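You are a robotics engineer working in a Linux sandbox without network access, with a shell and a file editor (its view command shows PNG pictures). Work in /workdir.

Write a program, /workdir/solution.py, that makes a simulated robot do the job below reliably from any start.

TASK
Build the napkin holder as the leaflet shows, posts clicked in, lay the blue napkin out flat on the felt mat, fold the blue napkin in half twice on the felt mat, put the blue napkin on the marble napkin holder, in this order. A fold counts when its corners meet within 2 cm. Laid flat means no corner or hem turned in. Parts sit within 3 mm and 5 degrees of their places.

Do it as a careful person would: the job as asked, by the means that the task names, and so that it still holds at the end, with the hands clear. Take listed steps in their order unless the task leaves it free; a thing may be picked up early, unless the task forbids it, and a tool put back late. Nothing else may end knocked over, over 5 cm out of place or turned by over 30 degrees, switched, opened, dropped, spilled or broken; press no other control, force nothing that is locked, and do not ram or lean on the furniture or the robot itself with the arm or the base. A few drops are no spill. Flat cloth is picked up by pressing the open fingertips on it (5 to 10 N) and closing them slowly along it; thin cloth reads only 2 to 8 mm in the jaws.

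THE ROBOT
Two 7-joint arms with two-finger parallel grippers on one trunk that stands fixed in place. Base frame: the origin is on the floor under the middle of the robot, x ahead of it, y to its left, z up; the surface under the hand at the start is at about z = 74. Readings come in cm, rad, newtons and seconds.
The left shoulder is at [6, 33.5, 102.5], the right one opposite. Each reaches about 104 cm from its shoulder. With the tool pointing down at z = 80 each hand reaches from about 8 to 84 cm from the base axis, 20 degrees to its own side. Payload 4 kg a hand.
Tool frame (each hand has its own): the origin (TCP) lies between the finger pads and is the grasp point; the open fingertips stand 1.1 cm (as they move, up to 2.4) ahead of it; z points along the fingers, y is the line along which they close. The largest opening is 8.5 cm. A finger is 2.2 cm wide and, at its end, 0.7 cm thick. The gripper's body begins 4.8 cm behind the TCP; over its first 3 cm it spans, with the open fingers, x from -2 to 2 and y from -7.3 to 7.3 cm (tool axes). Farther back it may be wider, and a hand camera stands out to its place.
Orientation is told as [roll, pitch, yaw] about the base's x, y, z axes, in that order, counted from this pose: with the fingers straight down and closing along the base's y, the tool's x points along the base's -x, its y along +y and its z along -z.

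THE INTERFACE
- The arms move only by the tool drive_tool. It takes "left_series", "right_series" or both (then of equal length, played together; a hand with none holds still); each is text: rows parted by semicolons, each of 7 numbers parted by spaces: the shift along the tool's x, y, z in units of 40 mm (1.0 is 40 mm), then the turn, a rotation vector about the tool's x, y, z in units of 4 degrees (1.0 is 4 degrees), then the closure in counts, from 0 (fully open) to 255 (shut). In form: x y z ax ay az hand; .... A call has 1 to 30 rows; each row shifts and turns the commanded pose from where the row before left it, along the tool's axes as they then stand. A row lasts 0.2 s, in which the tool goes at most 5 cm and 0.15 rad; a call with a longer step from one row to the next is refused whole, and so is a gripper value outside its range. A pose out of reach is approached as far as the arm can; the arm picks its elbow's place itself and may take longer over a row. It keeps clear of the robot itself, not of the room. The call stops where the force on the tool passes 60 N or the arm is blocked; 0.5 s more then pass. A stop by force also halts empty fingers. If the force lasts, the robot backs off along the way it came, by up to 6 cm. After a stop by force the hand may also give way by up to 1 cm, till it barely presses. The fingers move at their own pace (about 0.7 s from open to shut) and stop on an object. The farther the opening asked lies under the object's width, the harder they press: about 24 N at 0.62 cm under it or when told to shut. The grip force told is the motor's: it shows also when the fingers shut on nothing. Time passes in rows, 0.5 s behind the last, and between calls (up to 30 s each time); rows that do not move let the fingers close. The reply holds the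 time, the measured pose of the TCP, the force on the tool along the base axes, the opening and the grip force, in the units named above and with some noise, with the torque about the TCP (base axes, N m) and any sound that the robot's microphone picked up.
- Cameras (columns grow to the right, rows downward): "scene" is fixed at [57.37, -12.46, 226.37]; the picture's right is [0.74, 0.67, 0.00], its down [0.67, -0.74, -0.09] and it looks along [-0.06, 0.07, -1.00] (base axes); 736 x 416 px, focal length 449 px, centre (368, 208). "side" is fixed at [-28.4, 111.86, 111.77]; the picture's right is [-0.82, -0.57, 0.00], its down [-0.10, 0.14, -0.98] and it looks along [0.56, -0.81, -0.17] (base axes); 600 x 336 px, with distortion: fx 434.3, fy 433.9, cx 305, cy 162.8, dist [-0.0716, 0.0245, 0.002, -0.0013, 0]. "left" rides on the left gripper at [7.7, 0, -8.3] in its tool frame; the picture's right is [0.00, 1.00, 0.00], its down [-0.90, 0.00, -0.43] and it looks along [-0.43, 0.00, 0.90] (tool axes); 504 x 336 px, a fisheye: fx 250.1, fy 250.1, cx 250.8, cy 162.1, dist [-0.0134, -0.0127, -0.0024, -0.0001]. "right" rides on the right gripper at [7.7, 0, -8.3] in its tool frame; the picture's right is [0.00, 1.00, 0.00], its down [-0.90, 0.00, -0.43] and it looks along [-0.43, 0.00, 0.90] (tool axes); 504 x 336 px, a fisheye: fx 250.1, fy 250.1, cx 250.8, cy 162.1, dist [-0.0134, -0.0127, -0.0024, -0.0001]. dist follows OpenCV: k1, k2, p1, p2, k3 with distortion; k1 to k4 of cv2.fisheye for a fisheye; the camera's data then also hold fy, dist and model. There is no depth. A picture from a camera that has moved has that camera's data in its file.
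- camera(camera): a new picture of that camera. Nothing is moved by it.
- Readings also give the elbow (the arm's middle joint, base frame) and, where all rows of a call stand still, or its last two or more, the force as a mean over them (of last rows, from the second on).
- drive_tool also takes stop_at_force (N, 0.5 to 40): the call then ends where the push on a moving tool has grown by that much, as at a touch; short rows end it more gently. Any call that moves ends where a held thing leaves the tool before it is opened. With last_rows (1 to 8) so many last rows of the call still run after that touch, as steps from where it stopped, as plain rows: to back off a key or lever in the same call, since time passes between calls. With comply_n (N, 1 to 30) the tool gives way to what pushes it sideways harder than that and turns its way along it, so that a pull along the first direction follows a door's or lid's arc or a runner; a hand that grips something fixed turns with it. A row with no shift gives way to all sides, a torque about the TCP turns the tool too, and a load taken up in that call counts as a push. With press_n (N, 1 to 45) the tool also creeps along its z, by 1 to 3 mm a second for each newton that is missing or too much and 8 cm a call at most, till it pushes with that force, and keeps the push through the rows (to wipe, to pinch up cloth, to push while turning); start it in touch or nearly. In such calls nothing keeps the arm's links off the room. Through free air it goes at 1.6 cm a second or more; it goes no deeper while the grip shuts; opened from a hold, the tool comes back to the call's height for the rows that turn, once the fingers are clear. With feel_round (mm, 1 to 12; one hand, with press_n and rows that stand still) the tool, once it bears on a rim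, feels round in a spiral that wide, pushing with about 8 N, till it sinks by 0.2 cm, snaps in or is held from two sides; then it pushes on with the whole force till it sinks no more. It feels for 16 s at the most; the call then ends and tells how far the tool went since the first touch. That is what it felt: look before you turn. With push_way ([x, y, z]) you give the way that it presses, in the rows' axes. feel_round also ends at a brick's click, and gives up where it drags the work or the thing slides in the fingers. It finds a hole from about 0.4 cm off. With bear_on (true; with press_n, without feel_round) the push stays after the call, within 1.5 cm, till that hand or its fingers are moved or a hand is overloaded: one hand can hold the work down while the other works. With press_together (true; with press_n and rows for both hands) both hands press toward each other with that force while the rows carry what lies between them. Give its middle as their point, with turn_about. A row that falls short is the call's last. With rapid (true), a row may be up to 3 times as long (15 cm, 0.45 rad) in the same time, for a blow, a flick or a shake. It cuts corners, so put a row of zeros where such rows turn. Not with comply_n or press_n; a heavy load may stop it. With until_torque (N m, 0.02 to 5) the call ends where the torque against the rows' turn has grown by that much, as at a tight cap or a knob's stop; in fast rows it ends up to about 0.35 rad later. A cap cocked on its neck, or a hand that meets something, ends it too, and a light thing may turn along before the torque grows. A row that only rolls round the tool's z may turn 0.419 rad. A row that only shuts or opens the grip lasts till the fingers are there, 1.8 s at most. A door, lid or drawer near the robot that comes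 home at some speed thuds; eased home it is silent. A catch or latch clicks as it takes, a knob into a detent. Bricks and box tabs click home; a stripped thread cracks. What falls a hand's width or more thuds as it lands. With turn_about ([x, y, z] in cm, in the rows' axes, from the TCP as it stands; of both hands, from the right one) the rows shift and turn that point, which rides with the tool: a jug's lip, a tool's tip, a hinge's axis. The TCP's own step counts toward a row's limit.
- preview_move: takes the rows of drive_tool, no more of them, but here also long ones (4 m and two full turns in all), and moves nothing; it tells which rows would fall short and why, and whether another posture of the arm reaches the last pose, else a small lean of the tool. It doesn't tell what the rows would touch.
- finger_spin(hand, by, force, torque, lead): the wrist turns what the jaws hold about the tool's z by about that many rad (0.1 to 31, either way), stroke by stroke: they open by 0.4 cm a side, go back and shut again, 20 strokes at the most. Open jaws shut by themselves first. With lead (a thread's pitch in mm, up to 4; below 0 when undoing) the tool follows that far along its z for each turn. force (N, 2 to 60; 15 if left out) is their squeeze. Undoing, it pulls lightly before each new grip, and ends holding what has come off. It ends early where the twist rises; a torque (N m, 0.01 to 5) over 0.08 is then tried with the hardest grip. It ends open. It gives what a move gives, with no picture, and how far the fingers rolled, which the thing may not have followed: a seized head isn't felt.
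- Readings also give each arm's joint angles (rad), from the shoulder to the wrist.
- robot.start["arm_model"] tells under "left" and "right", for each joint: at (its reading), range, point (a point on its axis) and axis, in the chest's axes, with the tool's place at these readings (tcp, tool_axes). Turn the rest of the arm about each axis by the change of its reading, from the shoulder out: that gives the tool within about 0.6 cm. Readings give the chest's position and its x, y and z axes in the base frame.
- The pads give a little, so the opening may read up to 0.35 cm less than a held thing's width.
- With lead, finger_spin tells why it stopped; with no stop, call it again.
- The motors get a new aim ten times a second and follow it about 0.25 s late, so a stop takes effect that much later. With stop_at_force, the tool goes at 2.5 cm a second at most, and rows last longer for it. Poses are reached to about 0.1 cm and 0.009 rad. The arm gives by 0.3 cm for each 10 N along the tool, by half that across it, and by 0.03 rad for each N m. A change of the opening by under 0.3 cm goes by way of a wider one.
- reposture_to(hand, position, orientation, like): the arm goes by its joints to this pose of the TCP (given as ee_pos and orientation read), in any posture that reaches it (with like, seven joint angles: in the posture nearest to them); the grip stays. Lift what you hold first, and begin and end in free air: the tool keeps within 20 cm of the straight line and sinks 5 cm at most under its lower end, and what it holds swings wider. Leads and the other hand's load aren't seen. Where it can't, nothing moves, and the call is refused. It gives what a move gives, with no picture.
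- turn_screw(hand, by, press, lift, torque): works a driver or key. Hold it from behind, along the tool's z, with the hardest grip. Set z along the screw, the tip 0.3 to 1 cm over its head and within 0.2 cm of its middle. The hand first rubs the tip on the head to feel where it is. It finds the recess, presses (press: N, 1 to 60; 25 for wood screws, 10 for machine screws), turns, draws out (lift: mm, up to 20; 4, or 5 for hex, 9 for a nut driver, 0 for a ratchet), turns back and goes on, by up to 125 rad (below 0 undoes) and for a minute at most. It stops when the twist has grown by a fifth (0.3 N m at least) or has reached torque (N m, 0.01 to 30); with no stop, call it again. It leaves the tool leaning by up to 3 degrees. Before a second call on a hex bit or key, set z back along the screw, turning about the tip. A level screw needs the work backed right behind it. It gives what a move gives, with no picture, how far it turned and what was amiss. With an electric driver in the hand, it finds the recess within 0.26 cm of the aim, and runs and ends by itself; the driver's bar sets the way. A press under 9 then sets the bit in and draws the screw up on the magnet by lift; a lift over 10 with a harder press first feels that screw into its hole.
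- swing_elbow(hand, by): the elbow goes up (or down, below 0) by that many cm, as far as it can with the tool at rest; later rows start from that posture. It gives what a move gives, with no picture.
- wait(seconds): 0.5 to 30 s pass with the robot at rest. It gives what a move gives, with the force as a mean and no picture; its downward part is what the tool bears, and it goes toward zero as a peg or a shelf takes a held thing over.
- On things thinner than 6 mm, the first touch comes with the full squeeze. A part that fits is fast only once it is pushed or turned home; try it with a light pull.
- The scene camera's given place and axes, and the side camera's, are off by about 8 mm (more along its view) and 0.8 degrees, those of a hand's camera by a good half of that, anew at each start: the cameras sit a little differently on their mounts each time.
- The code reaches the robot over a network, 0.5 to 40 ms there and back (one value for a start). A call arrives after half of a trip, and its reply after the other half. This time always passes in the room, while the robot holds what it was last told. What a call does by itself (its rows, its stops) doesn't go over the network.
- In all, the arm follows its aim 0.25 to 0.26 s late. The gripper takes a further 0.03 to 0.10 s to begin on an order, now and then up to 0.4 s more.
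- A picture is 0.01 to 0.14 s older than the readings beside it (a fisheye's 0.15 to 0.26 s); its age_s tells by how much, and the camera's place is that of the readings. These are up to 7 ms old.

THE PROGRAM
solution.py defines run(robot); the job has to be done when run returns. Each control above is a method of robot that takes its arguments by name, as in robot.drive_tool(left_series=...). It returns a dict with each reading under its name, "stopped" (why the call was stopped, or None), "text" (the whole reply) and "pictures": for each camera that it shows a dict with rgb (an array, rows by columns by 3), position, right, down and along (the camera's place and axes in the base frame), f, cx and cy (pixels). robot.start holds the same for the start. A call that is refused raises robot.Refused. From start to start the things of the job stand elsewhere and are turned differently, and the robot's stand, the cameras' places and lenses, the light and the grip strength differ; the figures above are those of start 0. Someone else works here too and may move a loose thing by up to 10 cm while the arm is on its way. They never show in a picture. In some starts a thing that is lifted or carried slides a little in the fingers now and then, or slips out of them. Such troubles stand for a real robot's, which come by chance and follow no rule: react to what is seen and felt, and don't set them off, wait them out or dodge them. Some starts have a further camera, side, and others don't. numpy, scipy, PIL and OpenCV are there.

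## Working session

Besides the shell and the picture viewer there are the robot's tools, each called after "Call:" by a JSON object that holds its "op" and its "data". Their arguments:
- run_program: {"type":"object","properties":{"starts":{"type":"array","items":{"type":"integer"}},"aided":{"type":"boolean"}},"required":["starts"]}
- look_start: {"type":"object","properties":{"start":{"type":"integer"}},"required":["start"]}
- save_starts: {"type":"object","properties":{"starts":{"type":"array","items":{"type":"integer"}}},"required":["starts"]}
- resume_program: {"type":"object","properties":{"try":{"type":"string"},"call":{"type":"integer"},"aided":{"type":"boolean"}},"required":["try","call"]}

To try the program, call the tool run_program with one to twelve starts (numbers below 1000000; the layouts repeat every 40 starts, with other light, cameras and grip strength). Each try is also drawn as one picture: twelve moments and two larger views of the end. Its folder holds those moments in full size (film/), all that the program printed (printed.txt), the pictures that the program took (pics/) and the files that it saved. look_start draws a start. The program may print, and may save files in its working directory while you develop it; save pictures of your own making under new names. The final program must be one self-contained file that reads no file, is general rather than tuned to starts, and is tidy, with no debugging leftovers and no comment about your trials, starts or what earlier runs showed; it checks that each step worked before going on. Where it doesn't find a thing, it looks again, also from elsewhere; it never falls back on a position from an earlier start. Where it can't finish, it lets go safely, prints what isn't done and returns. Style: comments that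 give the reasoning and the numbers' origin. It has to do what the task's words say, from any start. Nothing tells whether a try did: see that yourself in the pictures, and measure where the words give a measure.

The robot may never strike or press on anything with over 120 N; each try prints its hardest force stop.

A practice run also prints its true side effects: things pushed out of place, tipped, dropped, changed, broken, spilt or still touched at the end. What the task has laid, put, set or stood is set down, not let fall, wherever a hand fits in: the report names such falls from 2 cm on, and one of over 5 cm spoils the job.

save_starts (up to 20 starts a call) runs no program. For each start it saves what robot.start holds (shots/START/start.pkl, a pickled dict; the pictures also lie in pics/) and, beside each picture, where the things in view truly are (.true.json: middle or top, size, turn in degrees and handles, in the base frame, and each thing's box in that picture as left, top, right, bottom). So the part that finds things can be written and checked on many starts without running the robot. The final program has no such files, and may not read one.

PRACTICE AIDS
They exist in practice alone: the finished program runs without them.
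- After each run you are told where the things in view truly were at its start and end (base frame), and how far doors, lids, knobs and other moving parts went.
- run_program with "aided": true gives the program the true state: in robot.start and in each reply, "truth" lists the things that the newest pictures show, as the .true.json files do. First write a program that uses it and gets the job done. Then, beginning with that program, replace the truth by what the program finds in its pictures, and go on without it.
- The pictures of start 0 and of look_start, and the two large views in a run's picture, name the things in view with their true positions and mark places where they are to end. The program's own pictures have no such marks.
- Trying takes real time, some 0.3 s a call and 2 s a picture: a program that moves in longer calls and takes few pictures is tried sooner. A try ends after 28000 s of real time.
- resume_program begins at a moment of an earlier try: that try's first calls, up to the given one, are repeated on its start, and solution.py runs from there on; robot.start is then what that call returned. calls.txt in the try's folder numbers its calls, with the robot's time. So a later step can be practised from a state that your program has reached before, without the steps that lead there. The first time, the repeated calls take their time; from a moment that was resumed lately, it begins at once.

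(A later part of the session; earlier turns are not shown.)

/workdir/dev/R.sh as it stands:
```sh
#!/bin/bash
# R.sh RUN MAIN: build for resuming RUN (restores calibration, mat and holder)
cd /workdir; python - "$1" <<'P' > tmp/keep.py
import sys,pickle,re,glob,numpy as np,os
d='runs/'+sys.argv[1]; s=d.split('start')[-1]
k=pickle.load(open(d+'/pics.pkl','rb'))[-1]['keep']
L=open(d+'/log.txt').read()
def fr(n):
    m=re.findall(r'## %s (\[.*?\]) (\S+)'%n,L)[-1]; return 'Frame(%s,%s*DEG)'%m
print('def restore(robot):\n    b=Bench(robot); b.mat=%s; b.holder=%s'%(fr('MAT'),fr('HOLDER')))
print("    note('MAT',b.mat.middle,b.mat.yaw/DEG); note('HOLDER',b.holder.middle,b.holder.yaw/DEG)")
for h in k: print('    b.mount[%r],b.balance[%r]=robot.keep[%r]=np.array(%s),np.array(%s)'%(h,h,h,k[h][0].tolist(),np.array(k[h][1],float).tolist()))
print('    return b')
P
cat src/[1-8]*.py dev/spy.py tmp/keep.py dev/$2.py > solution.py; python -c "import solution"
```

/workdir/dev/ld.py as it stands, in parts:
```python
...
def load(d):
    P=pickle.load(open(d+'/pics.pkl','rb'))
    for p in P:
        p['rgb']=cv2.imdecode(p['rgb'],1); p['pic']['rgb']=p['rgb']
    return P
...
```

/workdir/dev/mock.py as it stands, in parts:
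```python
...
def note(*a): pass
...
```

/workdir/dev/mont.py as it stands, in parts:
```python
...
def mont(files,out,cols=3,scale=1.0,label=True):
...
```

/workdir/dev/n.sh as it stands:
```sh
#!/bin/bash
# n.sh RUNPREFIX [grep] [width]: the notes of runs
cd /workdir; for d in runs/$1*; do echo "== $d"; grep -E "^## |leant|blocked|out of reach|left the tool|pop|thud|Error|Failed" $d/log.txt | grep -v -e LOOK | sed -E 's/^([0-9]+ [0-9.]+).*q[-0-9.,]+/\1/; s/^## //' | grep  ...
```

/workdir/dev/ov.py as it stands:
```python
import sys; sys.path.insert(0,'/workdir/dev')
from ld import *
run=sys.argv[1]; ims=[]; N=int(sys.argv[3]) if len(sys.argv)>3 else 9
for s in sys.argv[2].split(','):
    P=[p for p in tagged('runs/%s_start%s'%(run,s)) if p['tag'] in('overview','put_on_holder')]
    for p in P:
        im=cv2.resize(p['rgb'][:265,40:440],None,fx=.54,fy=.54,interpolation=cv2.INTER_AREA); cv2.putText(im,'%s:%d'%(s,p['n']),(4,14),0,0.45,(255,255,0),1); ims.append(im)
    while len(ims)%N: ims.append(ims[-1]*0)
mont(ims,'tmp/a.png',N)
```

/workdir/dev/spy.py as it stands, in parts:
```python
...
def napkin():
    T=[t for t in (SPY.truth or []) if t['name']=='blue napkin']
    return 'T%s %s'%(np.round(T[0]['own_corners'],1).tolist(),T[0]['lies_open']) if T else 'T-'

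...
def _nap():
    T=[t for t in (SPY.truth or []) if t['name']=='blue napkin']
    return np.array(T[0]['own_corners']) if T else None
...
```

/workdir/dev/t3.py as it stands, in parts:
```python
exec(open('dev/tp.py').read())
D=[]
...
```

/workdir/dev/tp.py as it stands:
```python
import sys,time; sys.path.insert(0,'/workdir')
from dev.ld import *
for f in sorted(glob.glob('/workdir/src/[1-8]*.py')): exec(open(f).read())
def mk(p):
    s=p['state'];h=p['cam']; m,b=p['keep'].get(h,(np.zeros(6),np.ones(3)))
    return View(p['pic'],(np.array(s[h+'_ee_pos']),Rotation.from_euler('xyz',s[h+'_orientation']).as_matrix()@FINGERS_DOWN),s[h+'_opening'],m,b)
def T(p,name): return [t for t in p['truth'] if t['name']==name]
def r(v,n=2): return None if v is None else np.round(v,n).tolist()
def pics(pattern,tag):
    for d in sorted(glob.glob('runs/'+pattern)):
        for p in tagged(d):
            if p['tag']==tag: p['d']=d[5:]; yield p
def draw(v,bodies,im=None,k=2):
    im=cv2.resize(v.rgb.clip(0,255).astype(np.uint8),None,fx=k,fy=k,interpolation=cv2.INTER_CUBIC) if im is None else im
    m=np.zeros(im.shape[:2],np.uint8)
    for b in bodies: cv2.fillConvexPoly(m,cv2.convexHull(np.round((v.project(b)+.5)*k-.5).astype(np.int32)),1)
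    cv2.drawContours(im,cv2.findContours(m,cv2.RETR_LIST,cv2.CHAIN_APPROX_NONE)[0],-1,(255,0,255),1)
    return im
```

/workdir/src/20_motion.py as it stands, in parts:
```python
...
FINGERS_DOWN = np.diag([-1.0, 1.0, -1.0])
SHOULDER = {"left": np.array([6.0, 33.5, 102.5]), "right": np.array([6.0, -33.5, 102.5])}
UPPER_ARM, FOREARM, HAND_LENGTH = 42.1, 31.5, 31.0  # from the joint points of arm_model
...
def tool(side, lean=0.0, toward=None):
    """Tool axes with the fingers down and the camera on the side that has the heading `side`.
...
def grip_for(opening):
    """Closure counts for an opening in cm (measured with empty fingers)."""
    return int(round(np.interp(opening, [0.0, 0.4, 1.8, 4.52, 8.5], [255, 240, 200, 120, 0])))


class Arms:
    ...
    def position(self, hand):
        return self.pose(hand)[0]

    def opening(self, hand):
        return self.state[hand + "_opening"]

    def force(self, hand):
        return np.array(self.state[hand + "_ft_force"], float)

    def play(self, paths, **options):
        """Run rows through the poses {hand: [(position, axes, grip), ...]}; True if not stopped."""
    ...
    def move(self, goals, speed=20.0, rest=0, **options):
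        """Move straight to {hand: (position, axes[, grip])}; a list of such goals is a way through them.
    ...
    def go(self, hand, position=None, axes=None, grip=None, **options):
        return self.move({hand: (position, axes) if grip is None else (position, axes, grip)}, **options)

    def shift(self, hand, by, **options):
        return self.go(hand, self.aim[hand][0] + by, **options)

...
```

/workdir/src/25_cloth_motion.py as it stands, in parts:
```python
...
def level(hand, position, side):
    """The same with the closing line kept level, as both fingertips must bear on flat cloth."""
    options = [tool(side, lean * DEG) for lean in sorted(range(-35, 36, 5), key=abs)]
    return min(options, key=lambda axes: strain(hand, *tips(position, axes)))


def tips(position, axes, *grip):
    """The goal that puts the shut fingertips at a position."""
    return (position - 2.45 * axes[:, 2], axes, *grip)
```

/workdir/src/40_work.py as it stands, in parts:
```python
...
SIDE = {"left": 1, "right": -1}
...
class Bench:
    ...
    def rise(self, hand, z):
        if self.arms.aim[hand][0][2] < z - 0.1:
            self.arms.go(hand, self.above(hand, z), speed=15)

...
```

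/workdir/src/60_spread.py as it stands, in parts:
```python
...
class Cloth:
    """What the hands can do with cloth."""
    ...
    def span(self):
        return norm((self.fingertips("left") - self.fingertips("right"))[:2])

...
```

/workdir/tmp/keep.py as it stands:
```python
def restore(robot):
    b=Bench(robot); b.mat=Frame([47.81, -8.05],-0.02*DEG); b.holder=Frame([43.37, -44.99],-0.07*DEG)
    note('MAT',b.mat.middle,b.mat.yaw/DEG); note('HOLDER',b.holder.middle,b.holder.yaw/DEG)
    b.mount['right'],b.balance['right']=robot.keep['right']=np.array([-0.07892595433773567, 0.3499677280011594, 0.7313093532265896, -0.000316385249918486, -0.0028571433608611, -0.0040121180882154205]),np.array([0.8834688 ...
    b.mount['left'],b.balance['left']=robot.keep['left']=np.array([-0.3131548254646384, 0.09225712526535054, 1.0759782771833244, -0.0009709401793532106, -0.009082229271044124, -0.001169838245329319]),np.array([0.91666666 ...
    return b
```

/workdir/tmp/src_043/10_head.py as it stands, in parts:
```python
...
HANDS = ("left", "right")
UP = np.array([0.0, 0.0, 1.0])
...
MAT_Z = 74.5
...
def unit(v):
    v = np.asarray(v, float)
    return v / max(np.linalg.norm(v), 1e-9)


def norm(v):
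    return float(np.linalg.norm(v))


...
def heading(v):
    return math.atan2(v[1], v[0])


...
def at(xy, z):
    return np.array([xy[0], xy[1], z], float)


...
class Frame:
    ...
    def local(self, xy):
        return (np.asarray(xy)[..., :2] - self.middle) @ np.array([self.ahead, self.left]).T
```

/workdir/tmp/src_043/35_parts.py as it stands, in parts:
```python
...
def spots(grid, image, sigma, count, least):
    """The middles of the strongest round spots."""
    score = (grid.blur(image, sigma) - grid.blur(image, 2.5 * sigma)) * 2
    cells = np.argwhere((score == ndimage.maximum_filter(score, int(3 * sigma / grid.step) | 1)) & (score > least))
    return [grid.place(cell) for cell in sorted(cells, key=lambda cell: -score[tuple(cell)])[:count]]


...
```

View /workdir/tmp/a.png

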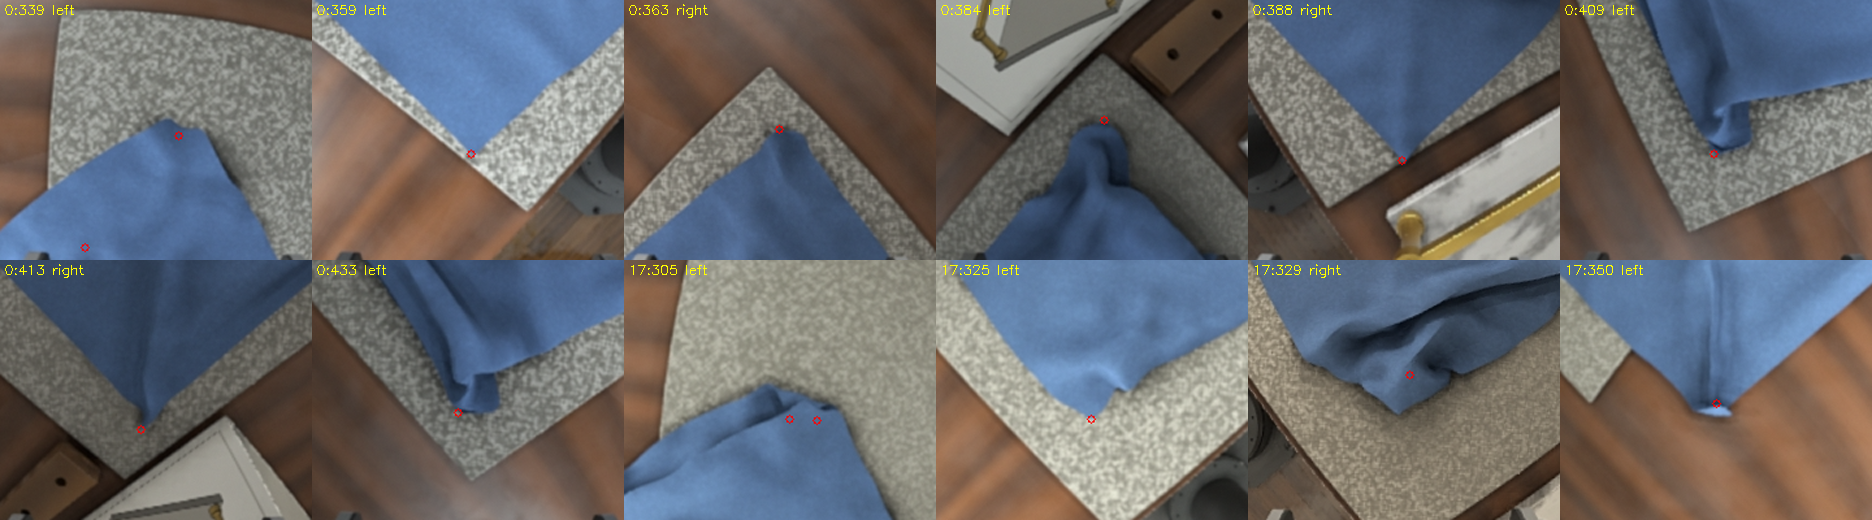

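```bash
cd /workdir && python dev/ov.py 045 5,9,11 9; python - <<'E'
import re,glob,numpy as np
for s in (3,5,7,9,11,17,21):
    L=[l.rstrip() for l in open('/workdir/runs/045_start%d/log.txt'%s)]
    b=[i for i,l in enumerate(L) if 'READY' in l][0]
    for i,l in enumerate(L):
        if i>b and 'left the tool' in l:
            prev=[x for x in L[:i] if x.startswith('## ') and x.split()[1] in('LAY','PINCHED','SINGLE','CORNER')][-2:]
            H=re.findall(r'([LR]) (\[[^\]]*\]) (\[[^\]]*\]) F(\[[^\]]*\]) o(\S+)',l)
            d=np.linalg.norm(np.array(eval(H[0][1]))-eval(H[1][1])) if len(H)>1 else 0
            print(s,l.split()[0],'press' if 'press_n' in l else '',re.search(r'row \d+ \((\w)',l).group(0),[(h[0],[round(x) for x in eval(h[1])],h[4]) for h in H],'%.1f'%d,'|',' '.join(p[3:45] for p in prev if 'CORNER' not in p))
E
```

```text
3 257  row 4 (l [('L', [46, 21, 80], '0.00/15')] 0.0 | PINCHED {'l': 0.67}
3 384  row 3 (r [('L', [30, 18, 77], '0.18/21'), ('R', [32, -13, 77], '0.00/18')] 31.1 | 
3 394  row 3 (r [('R', [32, -13, 77], '0.03/1')] 0.0 | PINCHED {'l': 0.18, 'r': 0.0}
5 298  row 22 (l [('L', [64, 1, 112], '0.00/32'), ('R', [39, 0, 112], '0.16/42')] 25.1 | PINCHED {'l': 0.14, 'r': 0.16} LAY 90 27.63 29.13
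5 351  row 23 (l [('L', [39, 13, 113], '0.00/34'), ('R', [38, -18, 113], '0.19/42')] 30.2 | PINCHED {'l': 0.07} LAY 0 29.07 30.57
5 444  row 25 (l [('L', [37, 12, 113], '0.02/34'), ('R', [37, -19, 113], '0.23/41')] 31.3 | PINCHED {'l': 0.13} LAY 0 29.49 30.99
5 505  row 9 (l [('L', [56, 13, 85], '0.00/34')] 0.0 | PINCHED {'l': 0.07}
7 397  row 15 (l [('L', [52, 3, 92], '0.00/35')] 0.0 | PINCHED {'l': 0.1}
7 445  row 3 (l [('L', [57, -6, 80], '0.00/35')] 0.0 | PINCHED {'l': 0.0}
7 524  row 21 (l [('L', [67, -13, 112], '0.01/34'), ('R', [42, -13, 112], '0.19/7')] 24.1 | PINCHED {'l': 0.09} LAY 89 26.64 28.14
9 323  row 8 (l [('L', [49, 7, 84], '0.02/25')] 0.0 | PINCHED {'l': 0.07}
9 357  row 11 (l [('L', [52, 20, 87], '0.00/26')] 0.0 | PINCHED {'l': 0.08}
9 405  row 11 (r [('L', [46, 0, 98], '0.22/32'), ('R', [43, -18, 98], '0.01/25')] 18.3 | PINCHED {'l': 0.42} LAY 0 20.40 21.90
9 481  row 6 (r [('L', [67, 20, 103], '0.16/32'), ('R', [67, -20, 103], '0.02/26')] 39.5 | PINCHED {'r': 0.14}
11 248  row 8 (r [('L', [50, 42, 91], '0.18/35'), ('R', [50, 10, 91], '0.06/0')] 32.0 | PINCHED {'r': 0.1}
11 268  row 3 (l [('L', [52, 12, 79], '0.00/29')] 0.0 | PINCHED {'l': 0.1}
11 391  row 25 (l [('L', [27, 12, 113], '0.00/29'), ('R', [27, -18, 113], '0.23/36')] 30.1 | PINCHED {'l': 0.08} LAY 0 28.90 30.40
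11 558  row 12 (l [('L', [51, 12, 102], '0.01/29'), ('R', [39, -7, 102], '0.23/36')] 22.6 | PINCHED {'l': 0.05} LAY 0 25.32 26.82
17 362  row 3 (r [('R', [74, -15, 80], '0.00/23')] 0.0 | PINCHED {'l': 0.2, 'r': 0.0}
17 396  row 3 (l [('L', [50, -1, 80], '0.01/23')] 0.0 | PINCHED {'l': 0.01, 'r': 0.2}
21 305  row 3 (r [('R', [50, 0, 80], '0.01/18')] 0.0 | PINCHED {'r': 0.01}
21 356  row 3 (l [('L', [38, -1, 77], '0.00/19'), ('R', [68, 0, 77], '0.18/23')] 30.1 | 
21 399  row 23 (l [('L', [59, -12, 112], '0.00/19'), ('R', [36, -13, 112], '0.19/22')] 23.1 | PINCHED {'l': 0.13, 'r': 0.19} LAY 91 25.43 26.93
```

View /workdir/tmp/a.png

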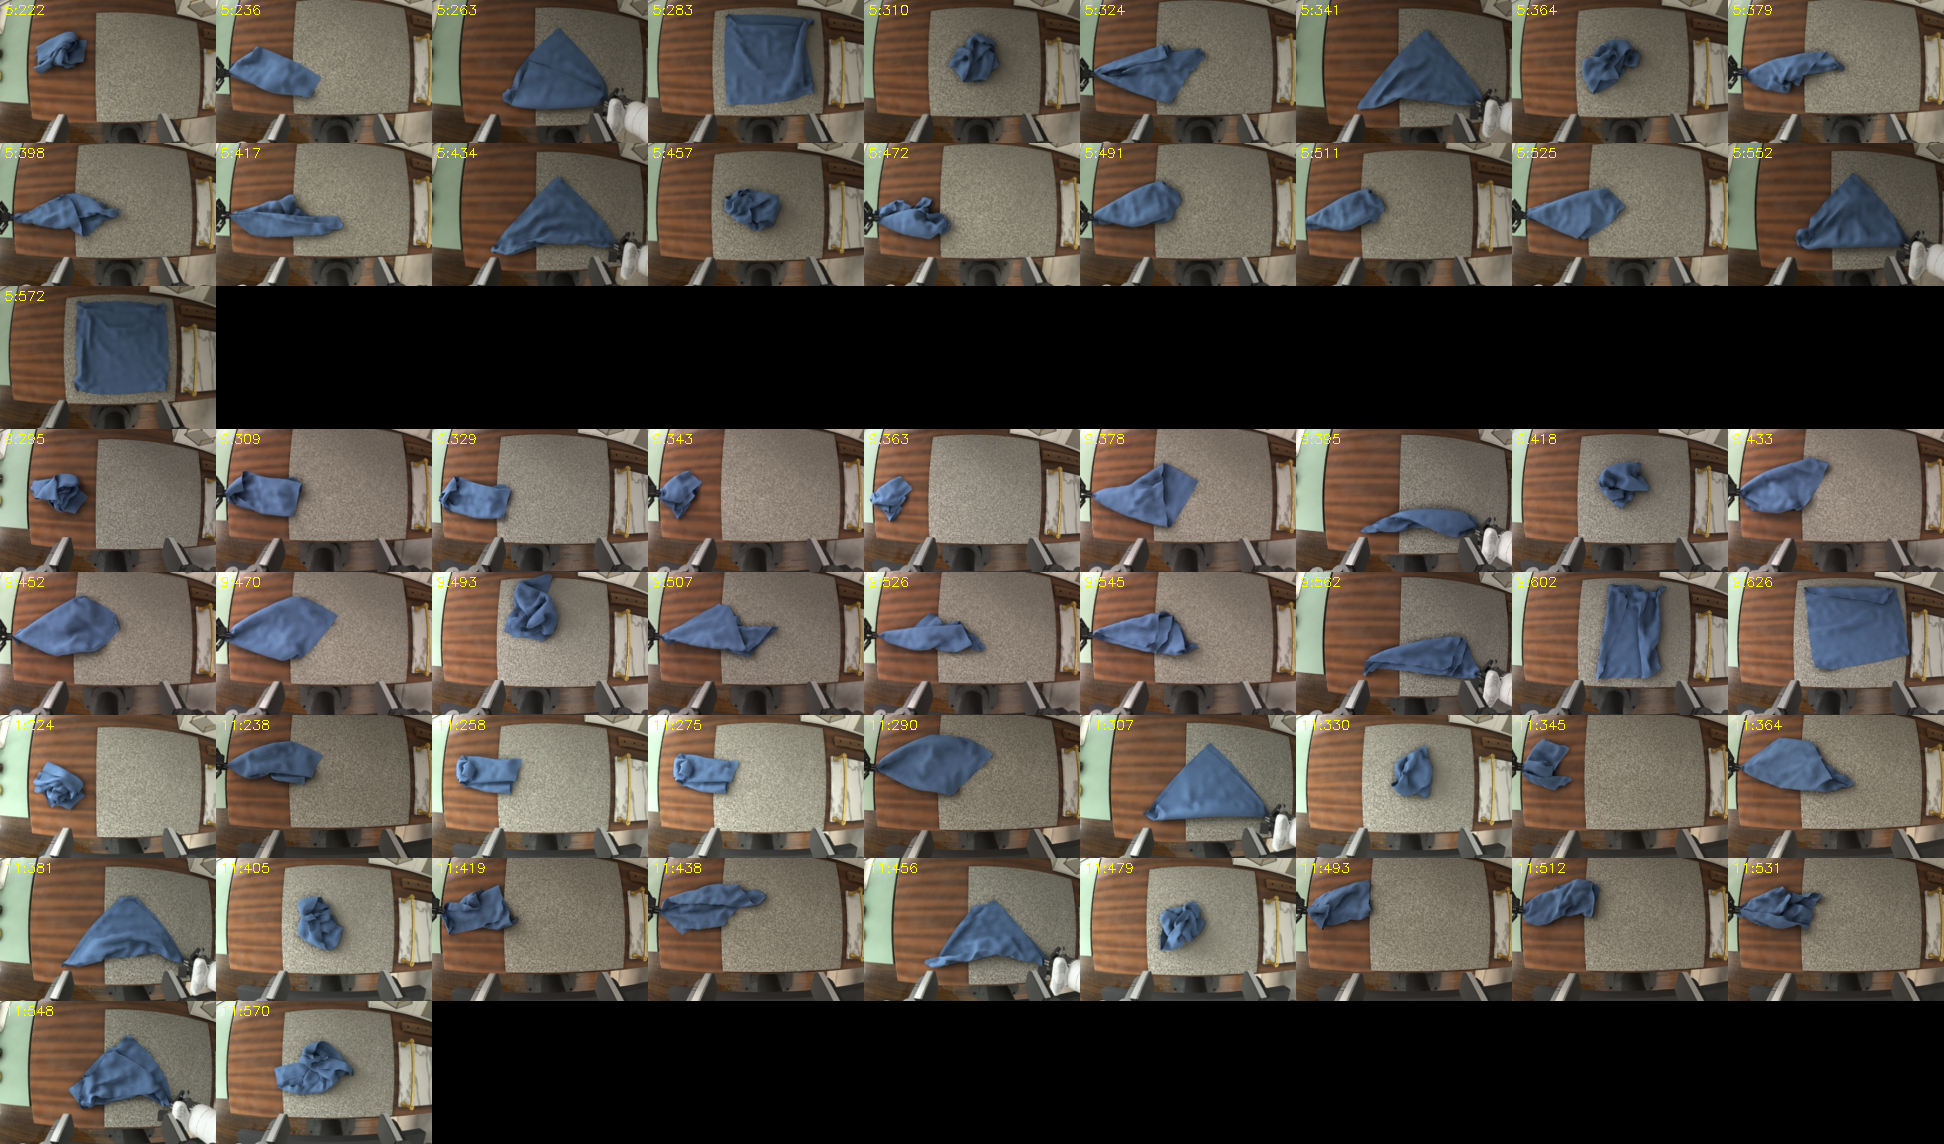

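```bash
cd /workdir && cat > dev/m4.py <<'E'

def main(robot):
    b=restore(robot); A=b.arms; C=Cloth(b); mat=b.mat
    def corners(k):
        robot.camera(camera='scene'); P=_nap()
        return {h:max(P,key=lambda c:mat.local(c)@(k,SIDE[h])) for h in HANDS}
    def trial(name,k,kind,op,a,l,force,steps=9,pull=False):
        P=corners(k); spots={}
        for h in HANDS:
            xy=P[h][:2]-np.array([k*a,SIDE[h]*l])
            side={'diag':heading(np.array([k,SIDE[h]]))+(math.pi if k<0 else 0),'hem':math.pi/2,'cross':0.0}[kind]
            spots[h]=(xy,level(h,at(xy,MAT_Z),side))
        A.move({h:tips(at(xy,81),ax,grip_for(op)) for h,(xy,ax) in spots.items()})
        A.move({h:tips(at(xy,76.0),ax) for h,(xy,ax) in spots.items()},speed=10)
        for h in HANDS: A.shift(h,-UP*2.8,speed=3,stop_at_force=3)
        ks=np.r_[0,0,np.linspace(0,1,steps),1,1]
        A.play({h:[(*A.aim[h],grip_for(op*(1-q))) for q in ks] for h in HANDS},press_n=force)
        low={h:A.position(h) for h in HANDS}
        A.move({h:(low[h]+UP*0.3,None) for h in HANDS},rest=2); o1=[A.opening(h) for h in HANDS]
        A.move({h:(low[h]+UP*4-at(mat.left,0)*SIDE[h]*0.7,None) for h in HANDS},speed=8,rest=2); o2=[A.opening(h) for h in HANDS]
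        for h in HANDS: robot.camera(camera=h)
        F=[]
        if pull and min(o2)>0.05:
            for s in (0,0.4,0.8,1.2):
                A.move({h:(low[h]+UP*4+at(mat.left,0)*SIDE[h]*s,None) for h in HANDS},speed=3,rest=4)
                F.append((round(C.span(),1),round((A.force('right')-A.force('left'))[1]/2,1),[A.opening(h) for h in HANDS]))
                if F[-1][1]>3 or min(F[-1][2])<0.05: break
        A.move({h:(low[h]+UP*0.5,None) for h in HANDS},speed=8)
        A.play({h:[(low[h]+UP*0.1,A.aim[h][1],grip_for(o)) for o in np.r_[0,0,0,np.linspace(0.6,op+1.2,8),op+1.2]] for h in HANDS},press_n=5)
        A.move({h:(A.position(h)+UP*6,None) for h in HANDS},rest=1)
        for h in HANDS: robot.camera(camera=h)
        Q=corners(k)
        note('TRIAL',name,k,o1,o2,F,'moved',[np.round(Q[h]-P[h],1).tolist() for h in HANDS],napkin()[-5:])
    b.rise('right',95); A.go('right',[45,-15,95],tool(0))
    for k in (1,-1):
        trial('hem3.6',k,'hem',3.6,2.9,1.5,8,pull=k>0)
        trial('hem5',k,'hem',5.0,3.6,1.5,8,pull=k>0)
        trial('diag3.6',k,'diag',3.6,2.4,2.4,8,pull=k>0)
        trial('diag5',k,'diag',5.0,2.9,2.9,8,pull=k>0)
        trial('diag3.6-14N',k,'diag',3.6,2.4,2.4,14)
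        trial('diag3.6-5N',k,'diag',3.6,2.4,2.4,5)
E
dev/R.sh 045_start3 m4
```

```text
(no output)
```

Call:
{"op": "resume_program", "data": {"try": "045_start3", "call": 344, "aided": true}}

```text
start 3: the program ran to its end; ended at 824 s after 204 calls; force stops 0; side effects: none; picture: runs/046_start3/film.png
truly, at the start (base frame, cm): brass rail middle [42.4, 4.8, 75.0], turned 21.0 degrees; brass rail middle [46.8, -6.3, 75.0], turned 9.0 degrees; brass post middle [65.0, -24.4, 78.3], turned 93.0 degrees; brass post middle [65.2, -29.9, 78.3], turned 93.0 degrees; brass post middle [65.4, -35.4, 78.3], turned 93.0 degrees; brass post middle [65.7, -40.9, 78.3], turned 93.0 degrees; blue napkin middle [44.2, 38.3, 76.4], its own corners [[38.2, 38.1, 74.5], [45.7, 27.9, 74.2], [41.2, 33.4, 80.0], [39.7, 52.3, 74.1]], 17% lying open; felt mat top [47.8, 2.0, 74.5], turned -90.0 degrees; marble napkin holder top [43.5, -35.0, 75.5], turned -90.0 degrees; napkin holder middle [43.5, -35.0, 75.4], turned -90.0 degrees; post block middle [65.3, -32.6, 74.8], turned 3.0 degrees; napkin holder leaflet middle [79.1, -31.0, 87.3], turned -90.0 degrees
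truly, at the end (base frame, cm): brass rail middle [43.4, -23.3, 82.3], turned 0.0 degrees; brass rail middle [43.6, -46.7, 82.3], turned 0.0 degrees; brass post middle [31.8, -46.7, 79.5], turned 27.0 degrees; brass post middle [31.8, -23.3, 79.5], turned 28.0 degrees; brass post middle [55.2, -23.3, 79.5], turned 93.0 degrees; brass post middle [55.2, -46.7, 79.5], turned 93.0 degrees; blue napkin middle [49.7, 3.2, 74.8], its own corners [[32.2, 21.0, 75.6], [66.2, 20.7, 74.8], [67.4, -14.6, 74.7], [35.1, -13.9, 74.6]], 86% lying open; felt mat top [47.8, 2.0, 74.5], turned -90.0 degrees; marble napkin holder top [43.5, -35.0, 75.5], turned -90.0 degrees; napkin holder middle [43.5, -35.0, 75.4], turned -90.0 degrees; post block middle [65.1, -32.7, 74.8], turned 3.0 degrees
```

```bash
cd /workdir; dev/n.sh 046 "TRIAL|Error|leant|reach" 260; python - <<'E'
exec(open('dev/tp.py').read())
ims=[]
P=[p for p in load(glob.glob('runs/046*')[0]) if p['cam']!='scene']
for i in range(0,len(P),4):
  for p in P[i:i+4]:
    im=cv2.resize(p['rgb'][110:300,140:365],None,fx=1,fy=1,interpolation=cv2.INTER_CUBIC); cv2.putText(im,'%d %s'%(i//4,p['cam']),(4,14),0,0.45,(255,255,0),1); ims.append(im)
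mont(ims,'tmp/a.png',8)
E
```

```text
== runs/046_start3
TRIAL hem3.6 1 [0.21, 0.23] [0.21, 0.23] [(33.0, np.float64(-0.4), [0.21, 0.23]), (33.5, np.float64(2.0), [0.21, 0.23]), (34.0, np.float64(4.2), [0.21, 0.23])] moved [[0.4, -0.1, 0.0], [0.2, -0.1, 0.0]]  0.93
TRIAL hem5 1 [0.25, 0.2] [0.25, 0.2] [(32.9, np.float64(0.4), [0.25, 0.2]), (33.7, np.float64(1.3), [0.25, 0.2]), (34.1, np.float64(3.6), [0.25, 0.2])] moved [[0.8, -0.4, 0.0], [-0.1, 0.2, 0.0]]  0.88
TRIAL diag3.6 1 [0.12, 0.18] [0.12, 0.18] [(30.4, np.float64(0.4), [0.12, 0.18]), (31.2, np.float64(1.6), [0.09, 0.18]), (31.5, np.float64(3.4), [0.09, 0.18])] moved [[1.6, -2.3, 0.0], [0.7, 0.8, 0.0]]  0.89
TRIAL diag5 1 [0.25, 0.19] [0.18, 0.19] [(26.5, np.float64(1.0), [0.25, 0.19]), (26.9, np.float64(3.9), [0.25, 0.19])] moved [[-0.5, 1.4, 1.2], [0.6, 0.0, 0.0]]  0.89
TRIAL diag3.6-14N 1 [0.73, 0.24] [0.21, 0.24] [] moved [[1.6, -1.2, -1.0], [0.6, 0.3, 0.1]] ] 0.9
TRIAL diag3.6-5N 1 [0.19, 0.22] [0.19, 0.22] [] moved [[0.1, 0.9, 0.1], [0.2, -0.2, -0.1]]  0.91
TRIAL hem3.6 -1 [0.2, 0.21] [0.2, 0.21] [] moved [[0.0, -0.4, 0.0], [0.2, 0.1, 0.0]] ] 0.9
TRIAL hem5 -1 [0.24, 0.23] [0.24, 0.23] [] moved [[-0.2, -0.4, 0.0], [1.6, -0.2, 0.0]]  0.86
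TRIAL diag3.6 -1 [0.23, 0.0] [0.23, 0.0] [] moved [[-1.3, -0.7, 0.1], [-0.3, 0.2, 0.0]]  0.86
TRIAL diag5 -1 [0.21, 0.19] [0.21, 0.19] [] moved [[-0.1, 0.5, 0.7], [-0.6, 1.3, 0.0]]  0.86
TRIAL diag3.6-14N -1 [0.15, 0.19] [0.15, 0.19] [] moved [[-0.2, 0.0, 0.0], [0.6, -0.7, 0.5]]  0.86
TRIAL diag3.6-5N -1 [0.2, 0.12] [0.2, 0.12] [] moved [[-0.3, -0.5, 0.2], [0.4, -0.3, -0.5]]  0.86
```

View /workdir/tmp/a.png

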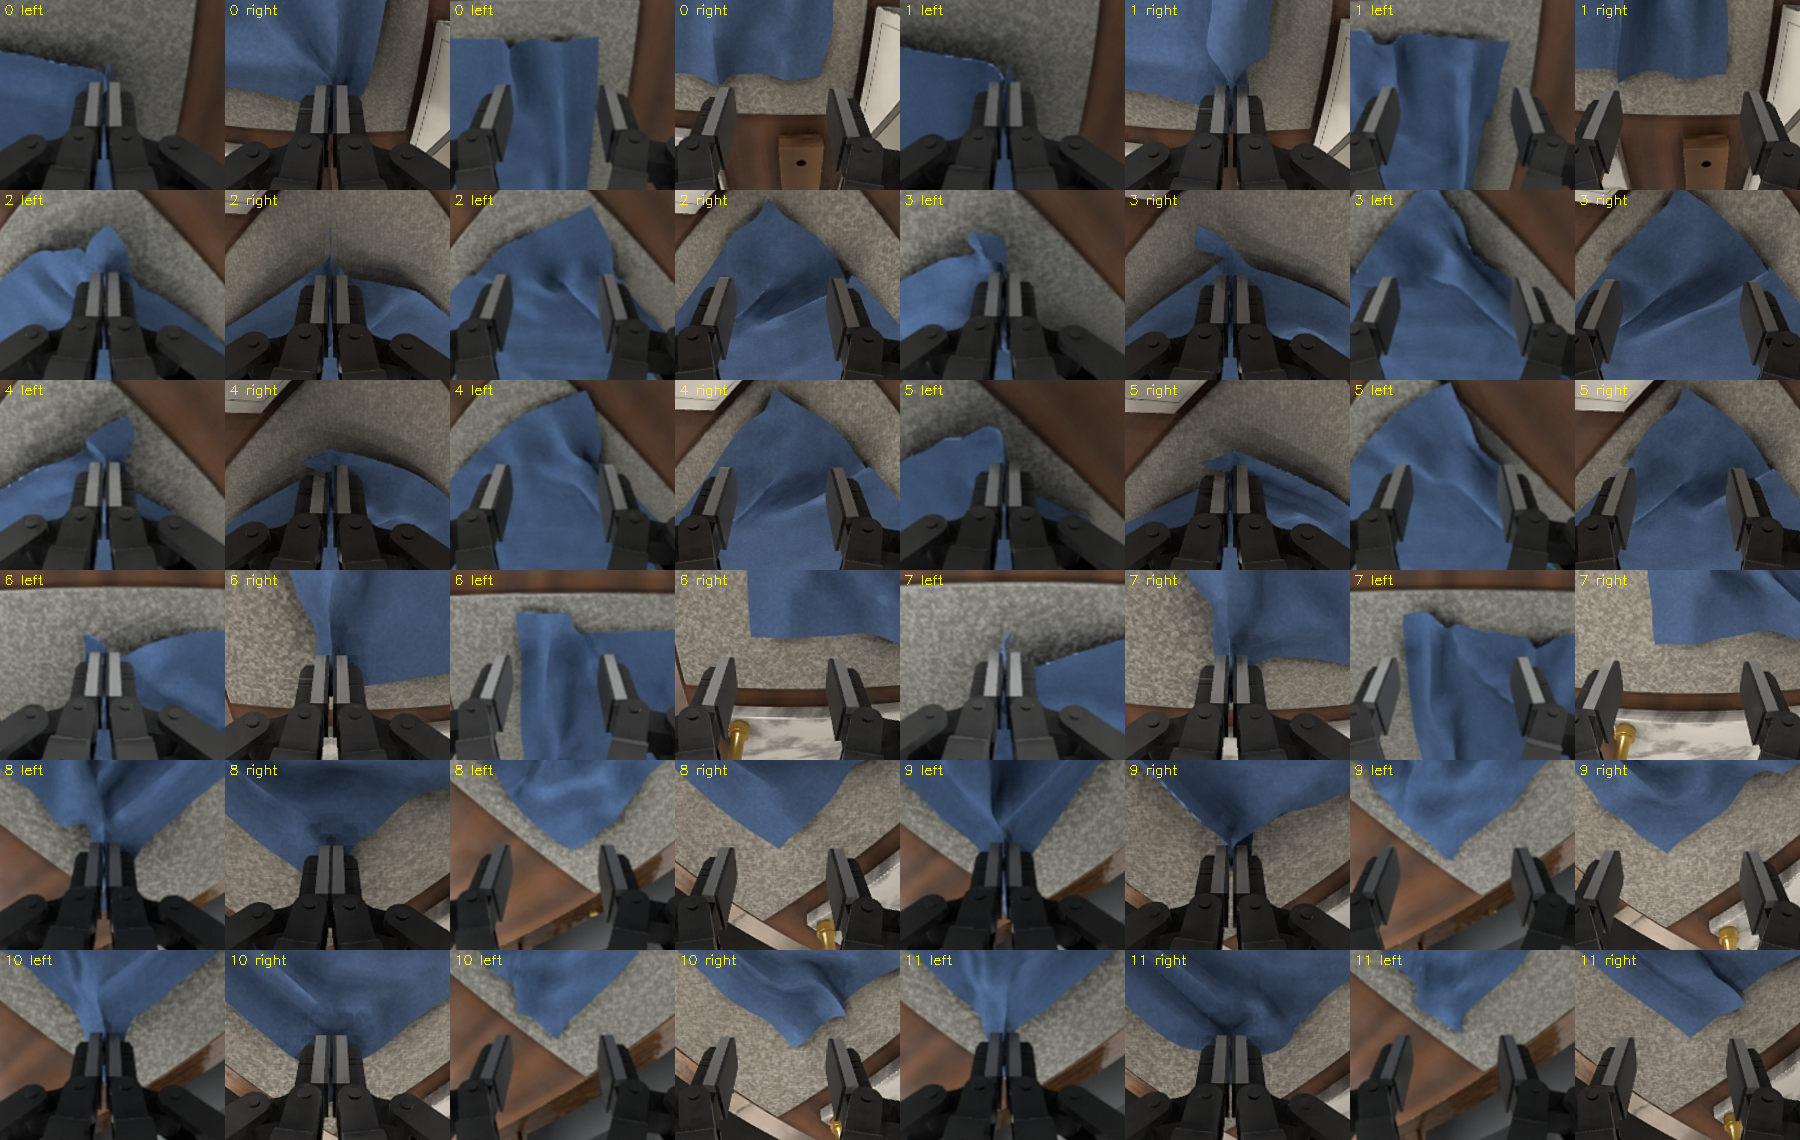

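```bash
cd /workdir && python - <<'E'
exec(open('dev/tp.py').read())
import re
def links(hand,position,axes):
    wrist=position-HAND_LENGTH*axes[:,2]; line=wrist-SHOULDER[hand]; span=min(norm(line),73.5); along=unit(line)
    foot=(UPPER_ARM**2-FOREARM**2+span**2)/(2*span)
    e=SHOULDER[hand]+along*foot+unit(UP-along*along[2])*math.sqrt(max(UPPER_ARM**2-foot**2,0))
    return np.concatenate([np.linspace(a,b,8) for a,b in ((SHOULDER[hand],e),(e,wrist),(wrist,position))])
for s in (17,21,5,7):
    pose={};best=[]
    for l in open('runs/045_start%d/log.txt'%s):
        H=re.findall(r'([LR]) (\[[^\]]*\]) (\[[^\]]*\]) F',l)
        for h,p,o in H: pose[h]=(np.array(eval(p)),Rotation.from_euler('xyz',eval(o),degrees=True).as_matrix()@FINGERS_DOWN)
        if H and len(pose)==2:
            D=np.linalg.norm(links('left',*pose['L'])[:,None]-links('right',*pose['R'])[None],axis=2); k=np.unravel_index(D.argmin(),D.shape)
            if 'other arm' in l: print(s,l.split()[0],round(D.min(),1),[int(x)//8 for x in k],pose['L'][0].round(),pose['R'][0].round())
            else: best.append(round(float(D.min()),1))
    print(s,'free min',sorted(best)[:6])
E
dev/n.sh 045_start1/ . 150 | tail -22; dev/n.sh 045_start12 . 150 | tail -32
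```

```text
17 410 8.1 [1, 1] [76. 14. 84.] [48. 14. 87.]
17 free min [7.0, 7.8, 8.2, 9.1, 9.5, 9.5]
21 357 14.3 [1, 1] [38. -1. 82.] [68.  0. 77.]
21 361 14.3 [1, 1] [39. -1. 87.] [68.  0. 77.]
21 362 14.3 [1, 1] [39. -1. 86.] [68.  0. 77.]
21 363 14.3 [1, 1] [39. -1. 86.] [68.  0. 77.]
21 371 14.1 [1, 1] [39. -1. 87.] [68.  0. 77.]
21 372 14.1 [1, 1] [39. -1. 86.] [68.  0. 77.]
21 373 14.1 [1, 1] [39. -1. 86.] [68.  0. 77.]
21 374 14.1 [1, 1] [39. -1. 86.] [68.  0. 77.]
21 free min [10.8, 10.9, 13.7, 13.8, 13.9, 13.9]
5 free min [12.4, 12.4, 12.4, 12.5, 22.0, 22.1]
7 free min [10.6, 10.6, 10.6, 11.3, 11.6, 11.8]
== runs/045_start1/calls.txt
== runs/045_start1/film
== runs/045_start1/film.png
== runs/045_start1/log.txt
== runs/045_start1/pics
== runs/045_start1/pics.pkl
== runs/045_start1/printed.txt
== runs/045_start1/solution.py
HELD [50.4, -55.72, 82.24] [-0.0, 0.0, 1.0] T[50.3, -55.7, 82.4]
SOCKET [46.87, -56.58] [46.84, -56.66]
depth 1.24 True
INSERT True T[46.8, -56.7, 79.5]
POSTS [[78.31, -48.3], [77.77, -42.99], [77.3, -37.57]] T[[46.8, -56.7, 79.5], [77.2, -37.6, 78.3], [77.7, -43.1, 78.3], [78.1, -48.5, 78.3]]
CLOSE [[77.22, -37.44], [76.02, -39.07]] T[77.2, -37.6, 78.3]
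HELD [50.51, -34.12, 81.87] [-0.0, 0.0, 1.0] T[50.4, -34.2, 81.9]
SOCKET [46.85, -33.2] [46.78, -33.26]
depth 1.13 True
INSERT True T[46.8, -33.3, 79.5]
POSTS [[78.25, -48.35], [77.7, -42.97]] T[[46.8, -56.7, 79.5], [46.8, -33.3, 79.5], [77.7, -43.1, 78.3], [78.1, -48.5, 78.3]]
CLOSE [[77.7, -42.91], [76.52, -44.58]] T[77.7, -43.1, 78.3]
HELD [66.88, -34.07, 82.22] [-0.0, 0.01, 1.0] T[66.8, -34.3, 82.2]
SOCKET [70.35, -33.18] [70.18, -33.21]
depth 0.31 False
felt 1.08 True
INSERT True T[70.2, -33.3, 79.5]
POSTS [[78.34, -48.3]] T[[46.8, -56.7, 79.5], [46.8, -33.3, 79.5], [70.2, -33.3, 79.5], [78.2, -48.5, 78.3]]
CLOSE [[78.26, -48.33]] T[78.2, -48.5, 78.3]
193 243.2 heard: thud / stopped in row 3 (right hand): the held thing left the tool
194 244.3 heard: thud
LYING [] T[[46.8, -56.7, 79.5], [46.8, -33.3, 79.5], [70.2, -33.3, 79.5], [88.1, -61.6, 0.7]]
CLOSE [[68.0, -53.31]] T[88.1, -61.6, 0.7]
LYING [] T[[46.8, -56.7, 79.5], [46.8, -33.3, 79.5], [70.2, -33.3, 79.5], [88.1, -61.6, 0.7]]
CLOSE [[68.03, -53.26]] T[88.1, -61.6, 0.7]
LYING [] T[[46.8, -56.7, 79.5], [46.8, -33.3, 79.5], [70.2, -33.3, 79.5], [88.1, -61.6, 0.7]]
CLOSE [[68.06, -53.37]] T[88.1, -61.6, 0.7]
LYING [] T[[46.8, -56.7, 79.5], [46.8, -33.3, 79.5], [70.2, -33.3, 79.5], [88.1, -61.6, 0.7]]
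CLOSE [] T[46.8, -56.7, 79.5]
Traceback (most recent call last):
<run_path>.Failed: a post is not clicked ingrep: runs/045_start1/calls.txt/log.txt: Not a directory
grep: runs/045_start1/film/log.txt: No such file or directory
grep: runs/045_start1/film.png/log.txt: Not a directory
grep: runs/045_start1/log.txt/log.txt: Not a directory
grep: runs/045_start1/pics/log.txt: No such file or directory
grep: runs/045_start1/pics.pkl/log.txt: Not a directory
grep: runs/045_start1/printed.txt/log.txt: Not a directory
grep: runs/045_start1/solution.py/log.txt: Not a directory
```

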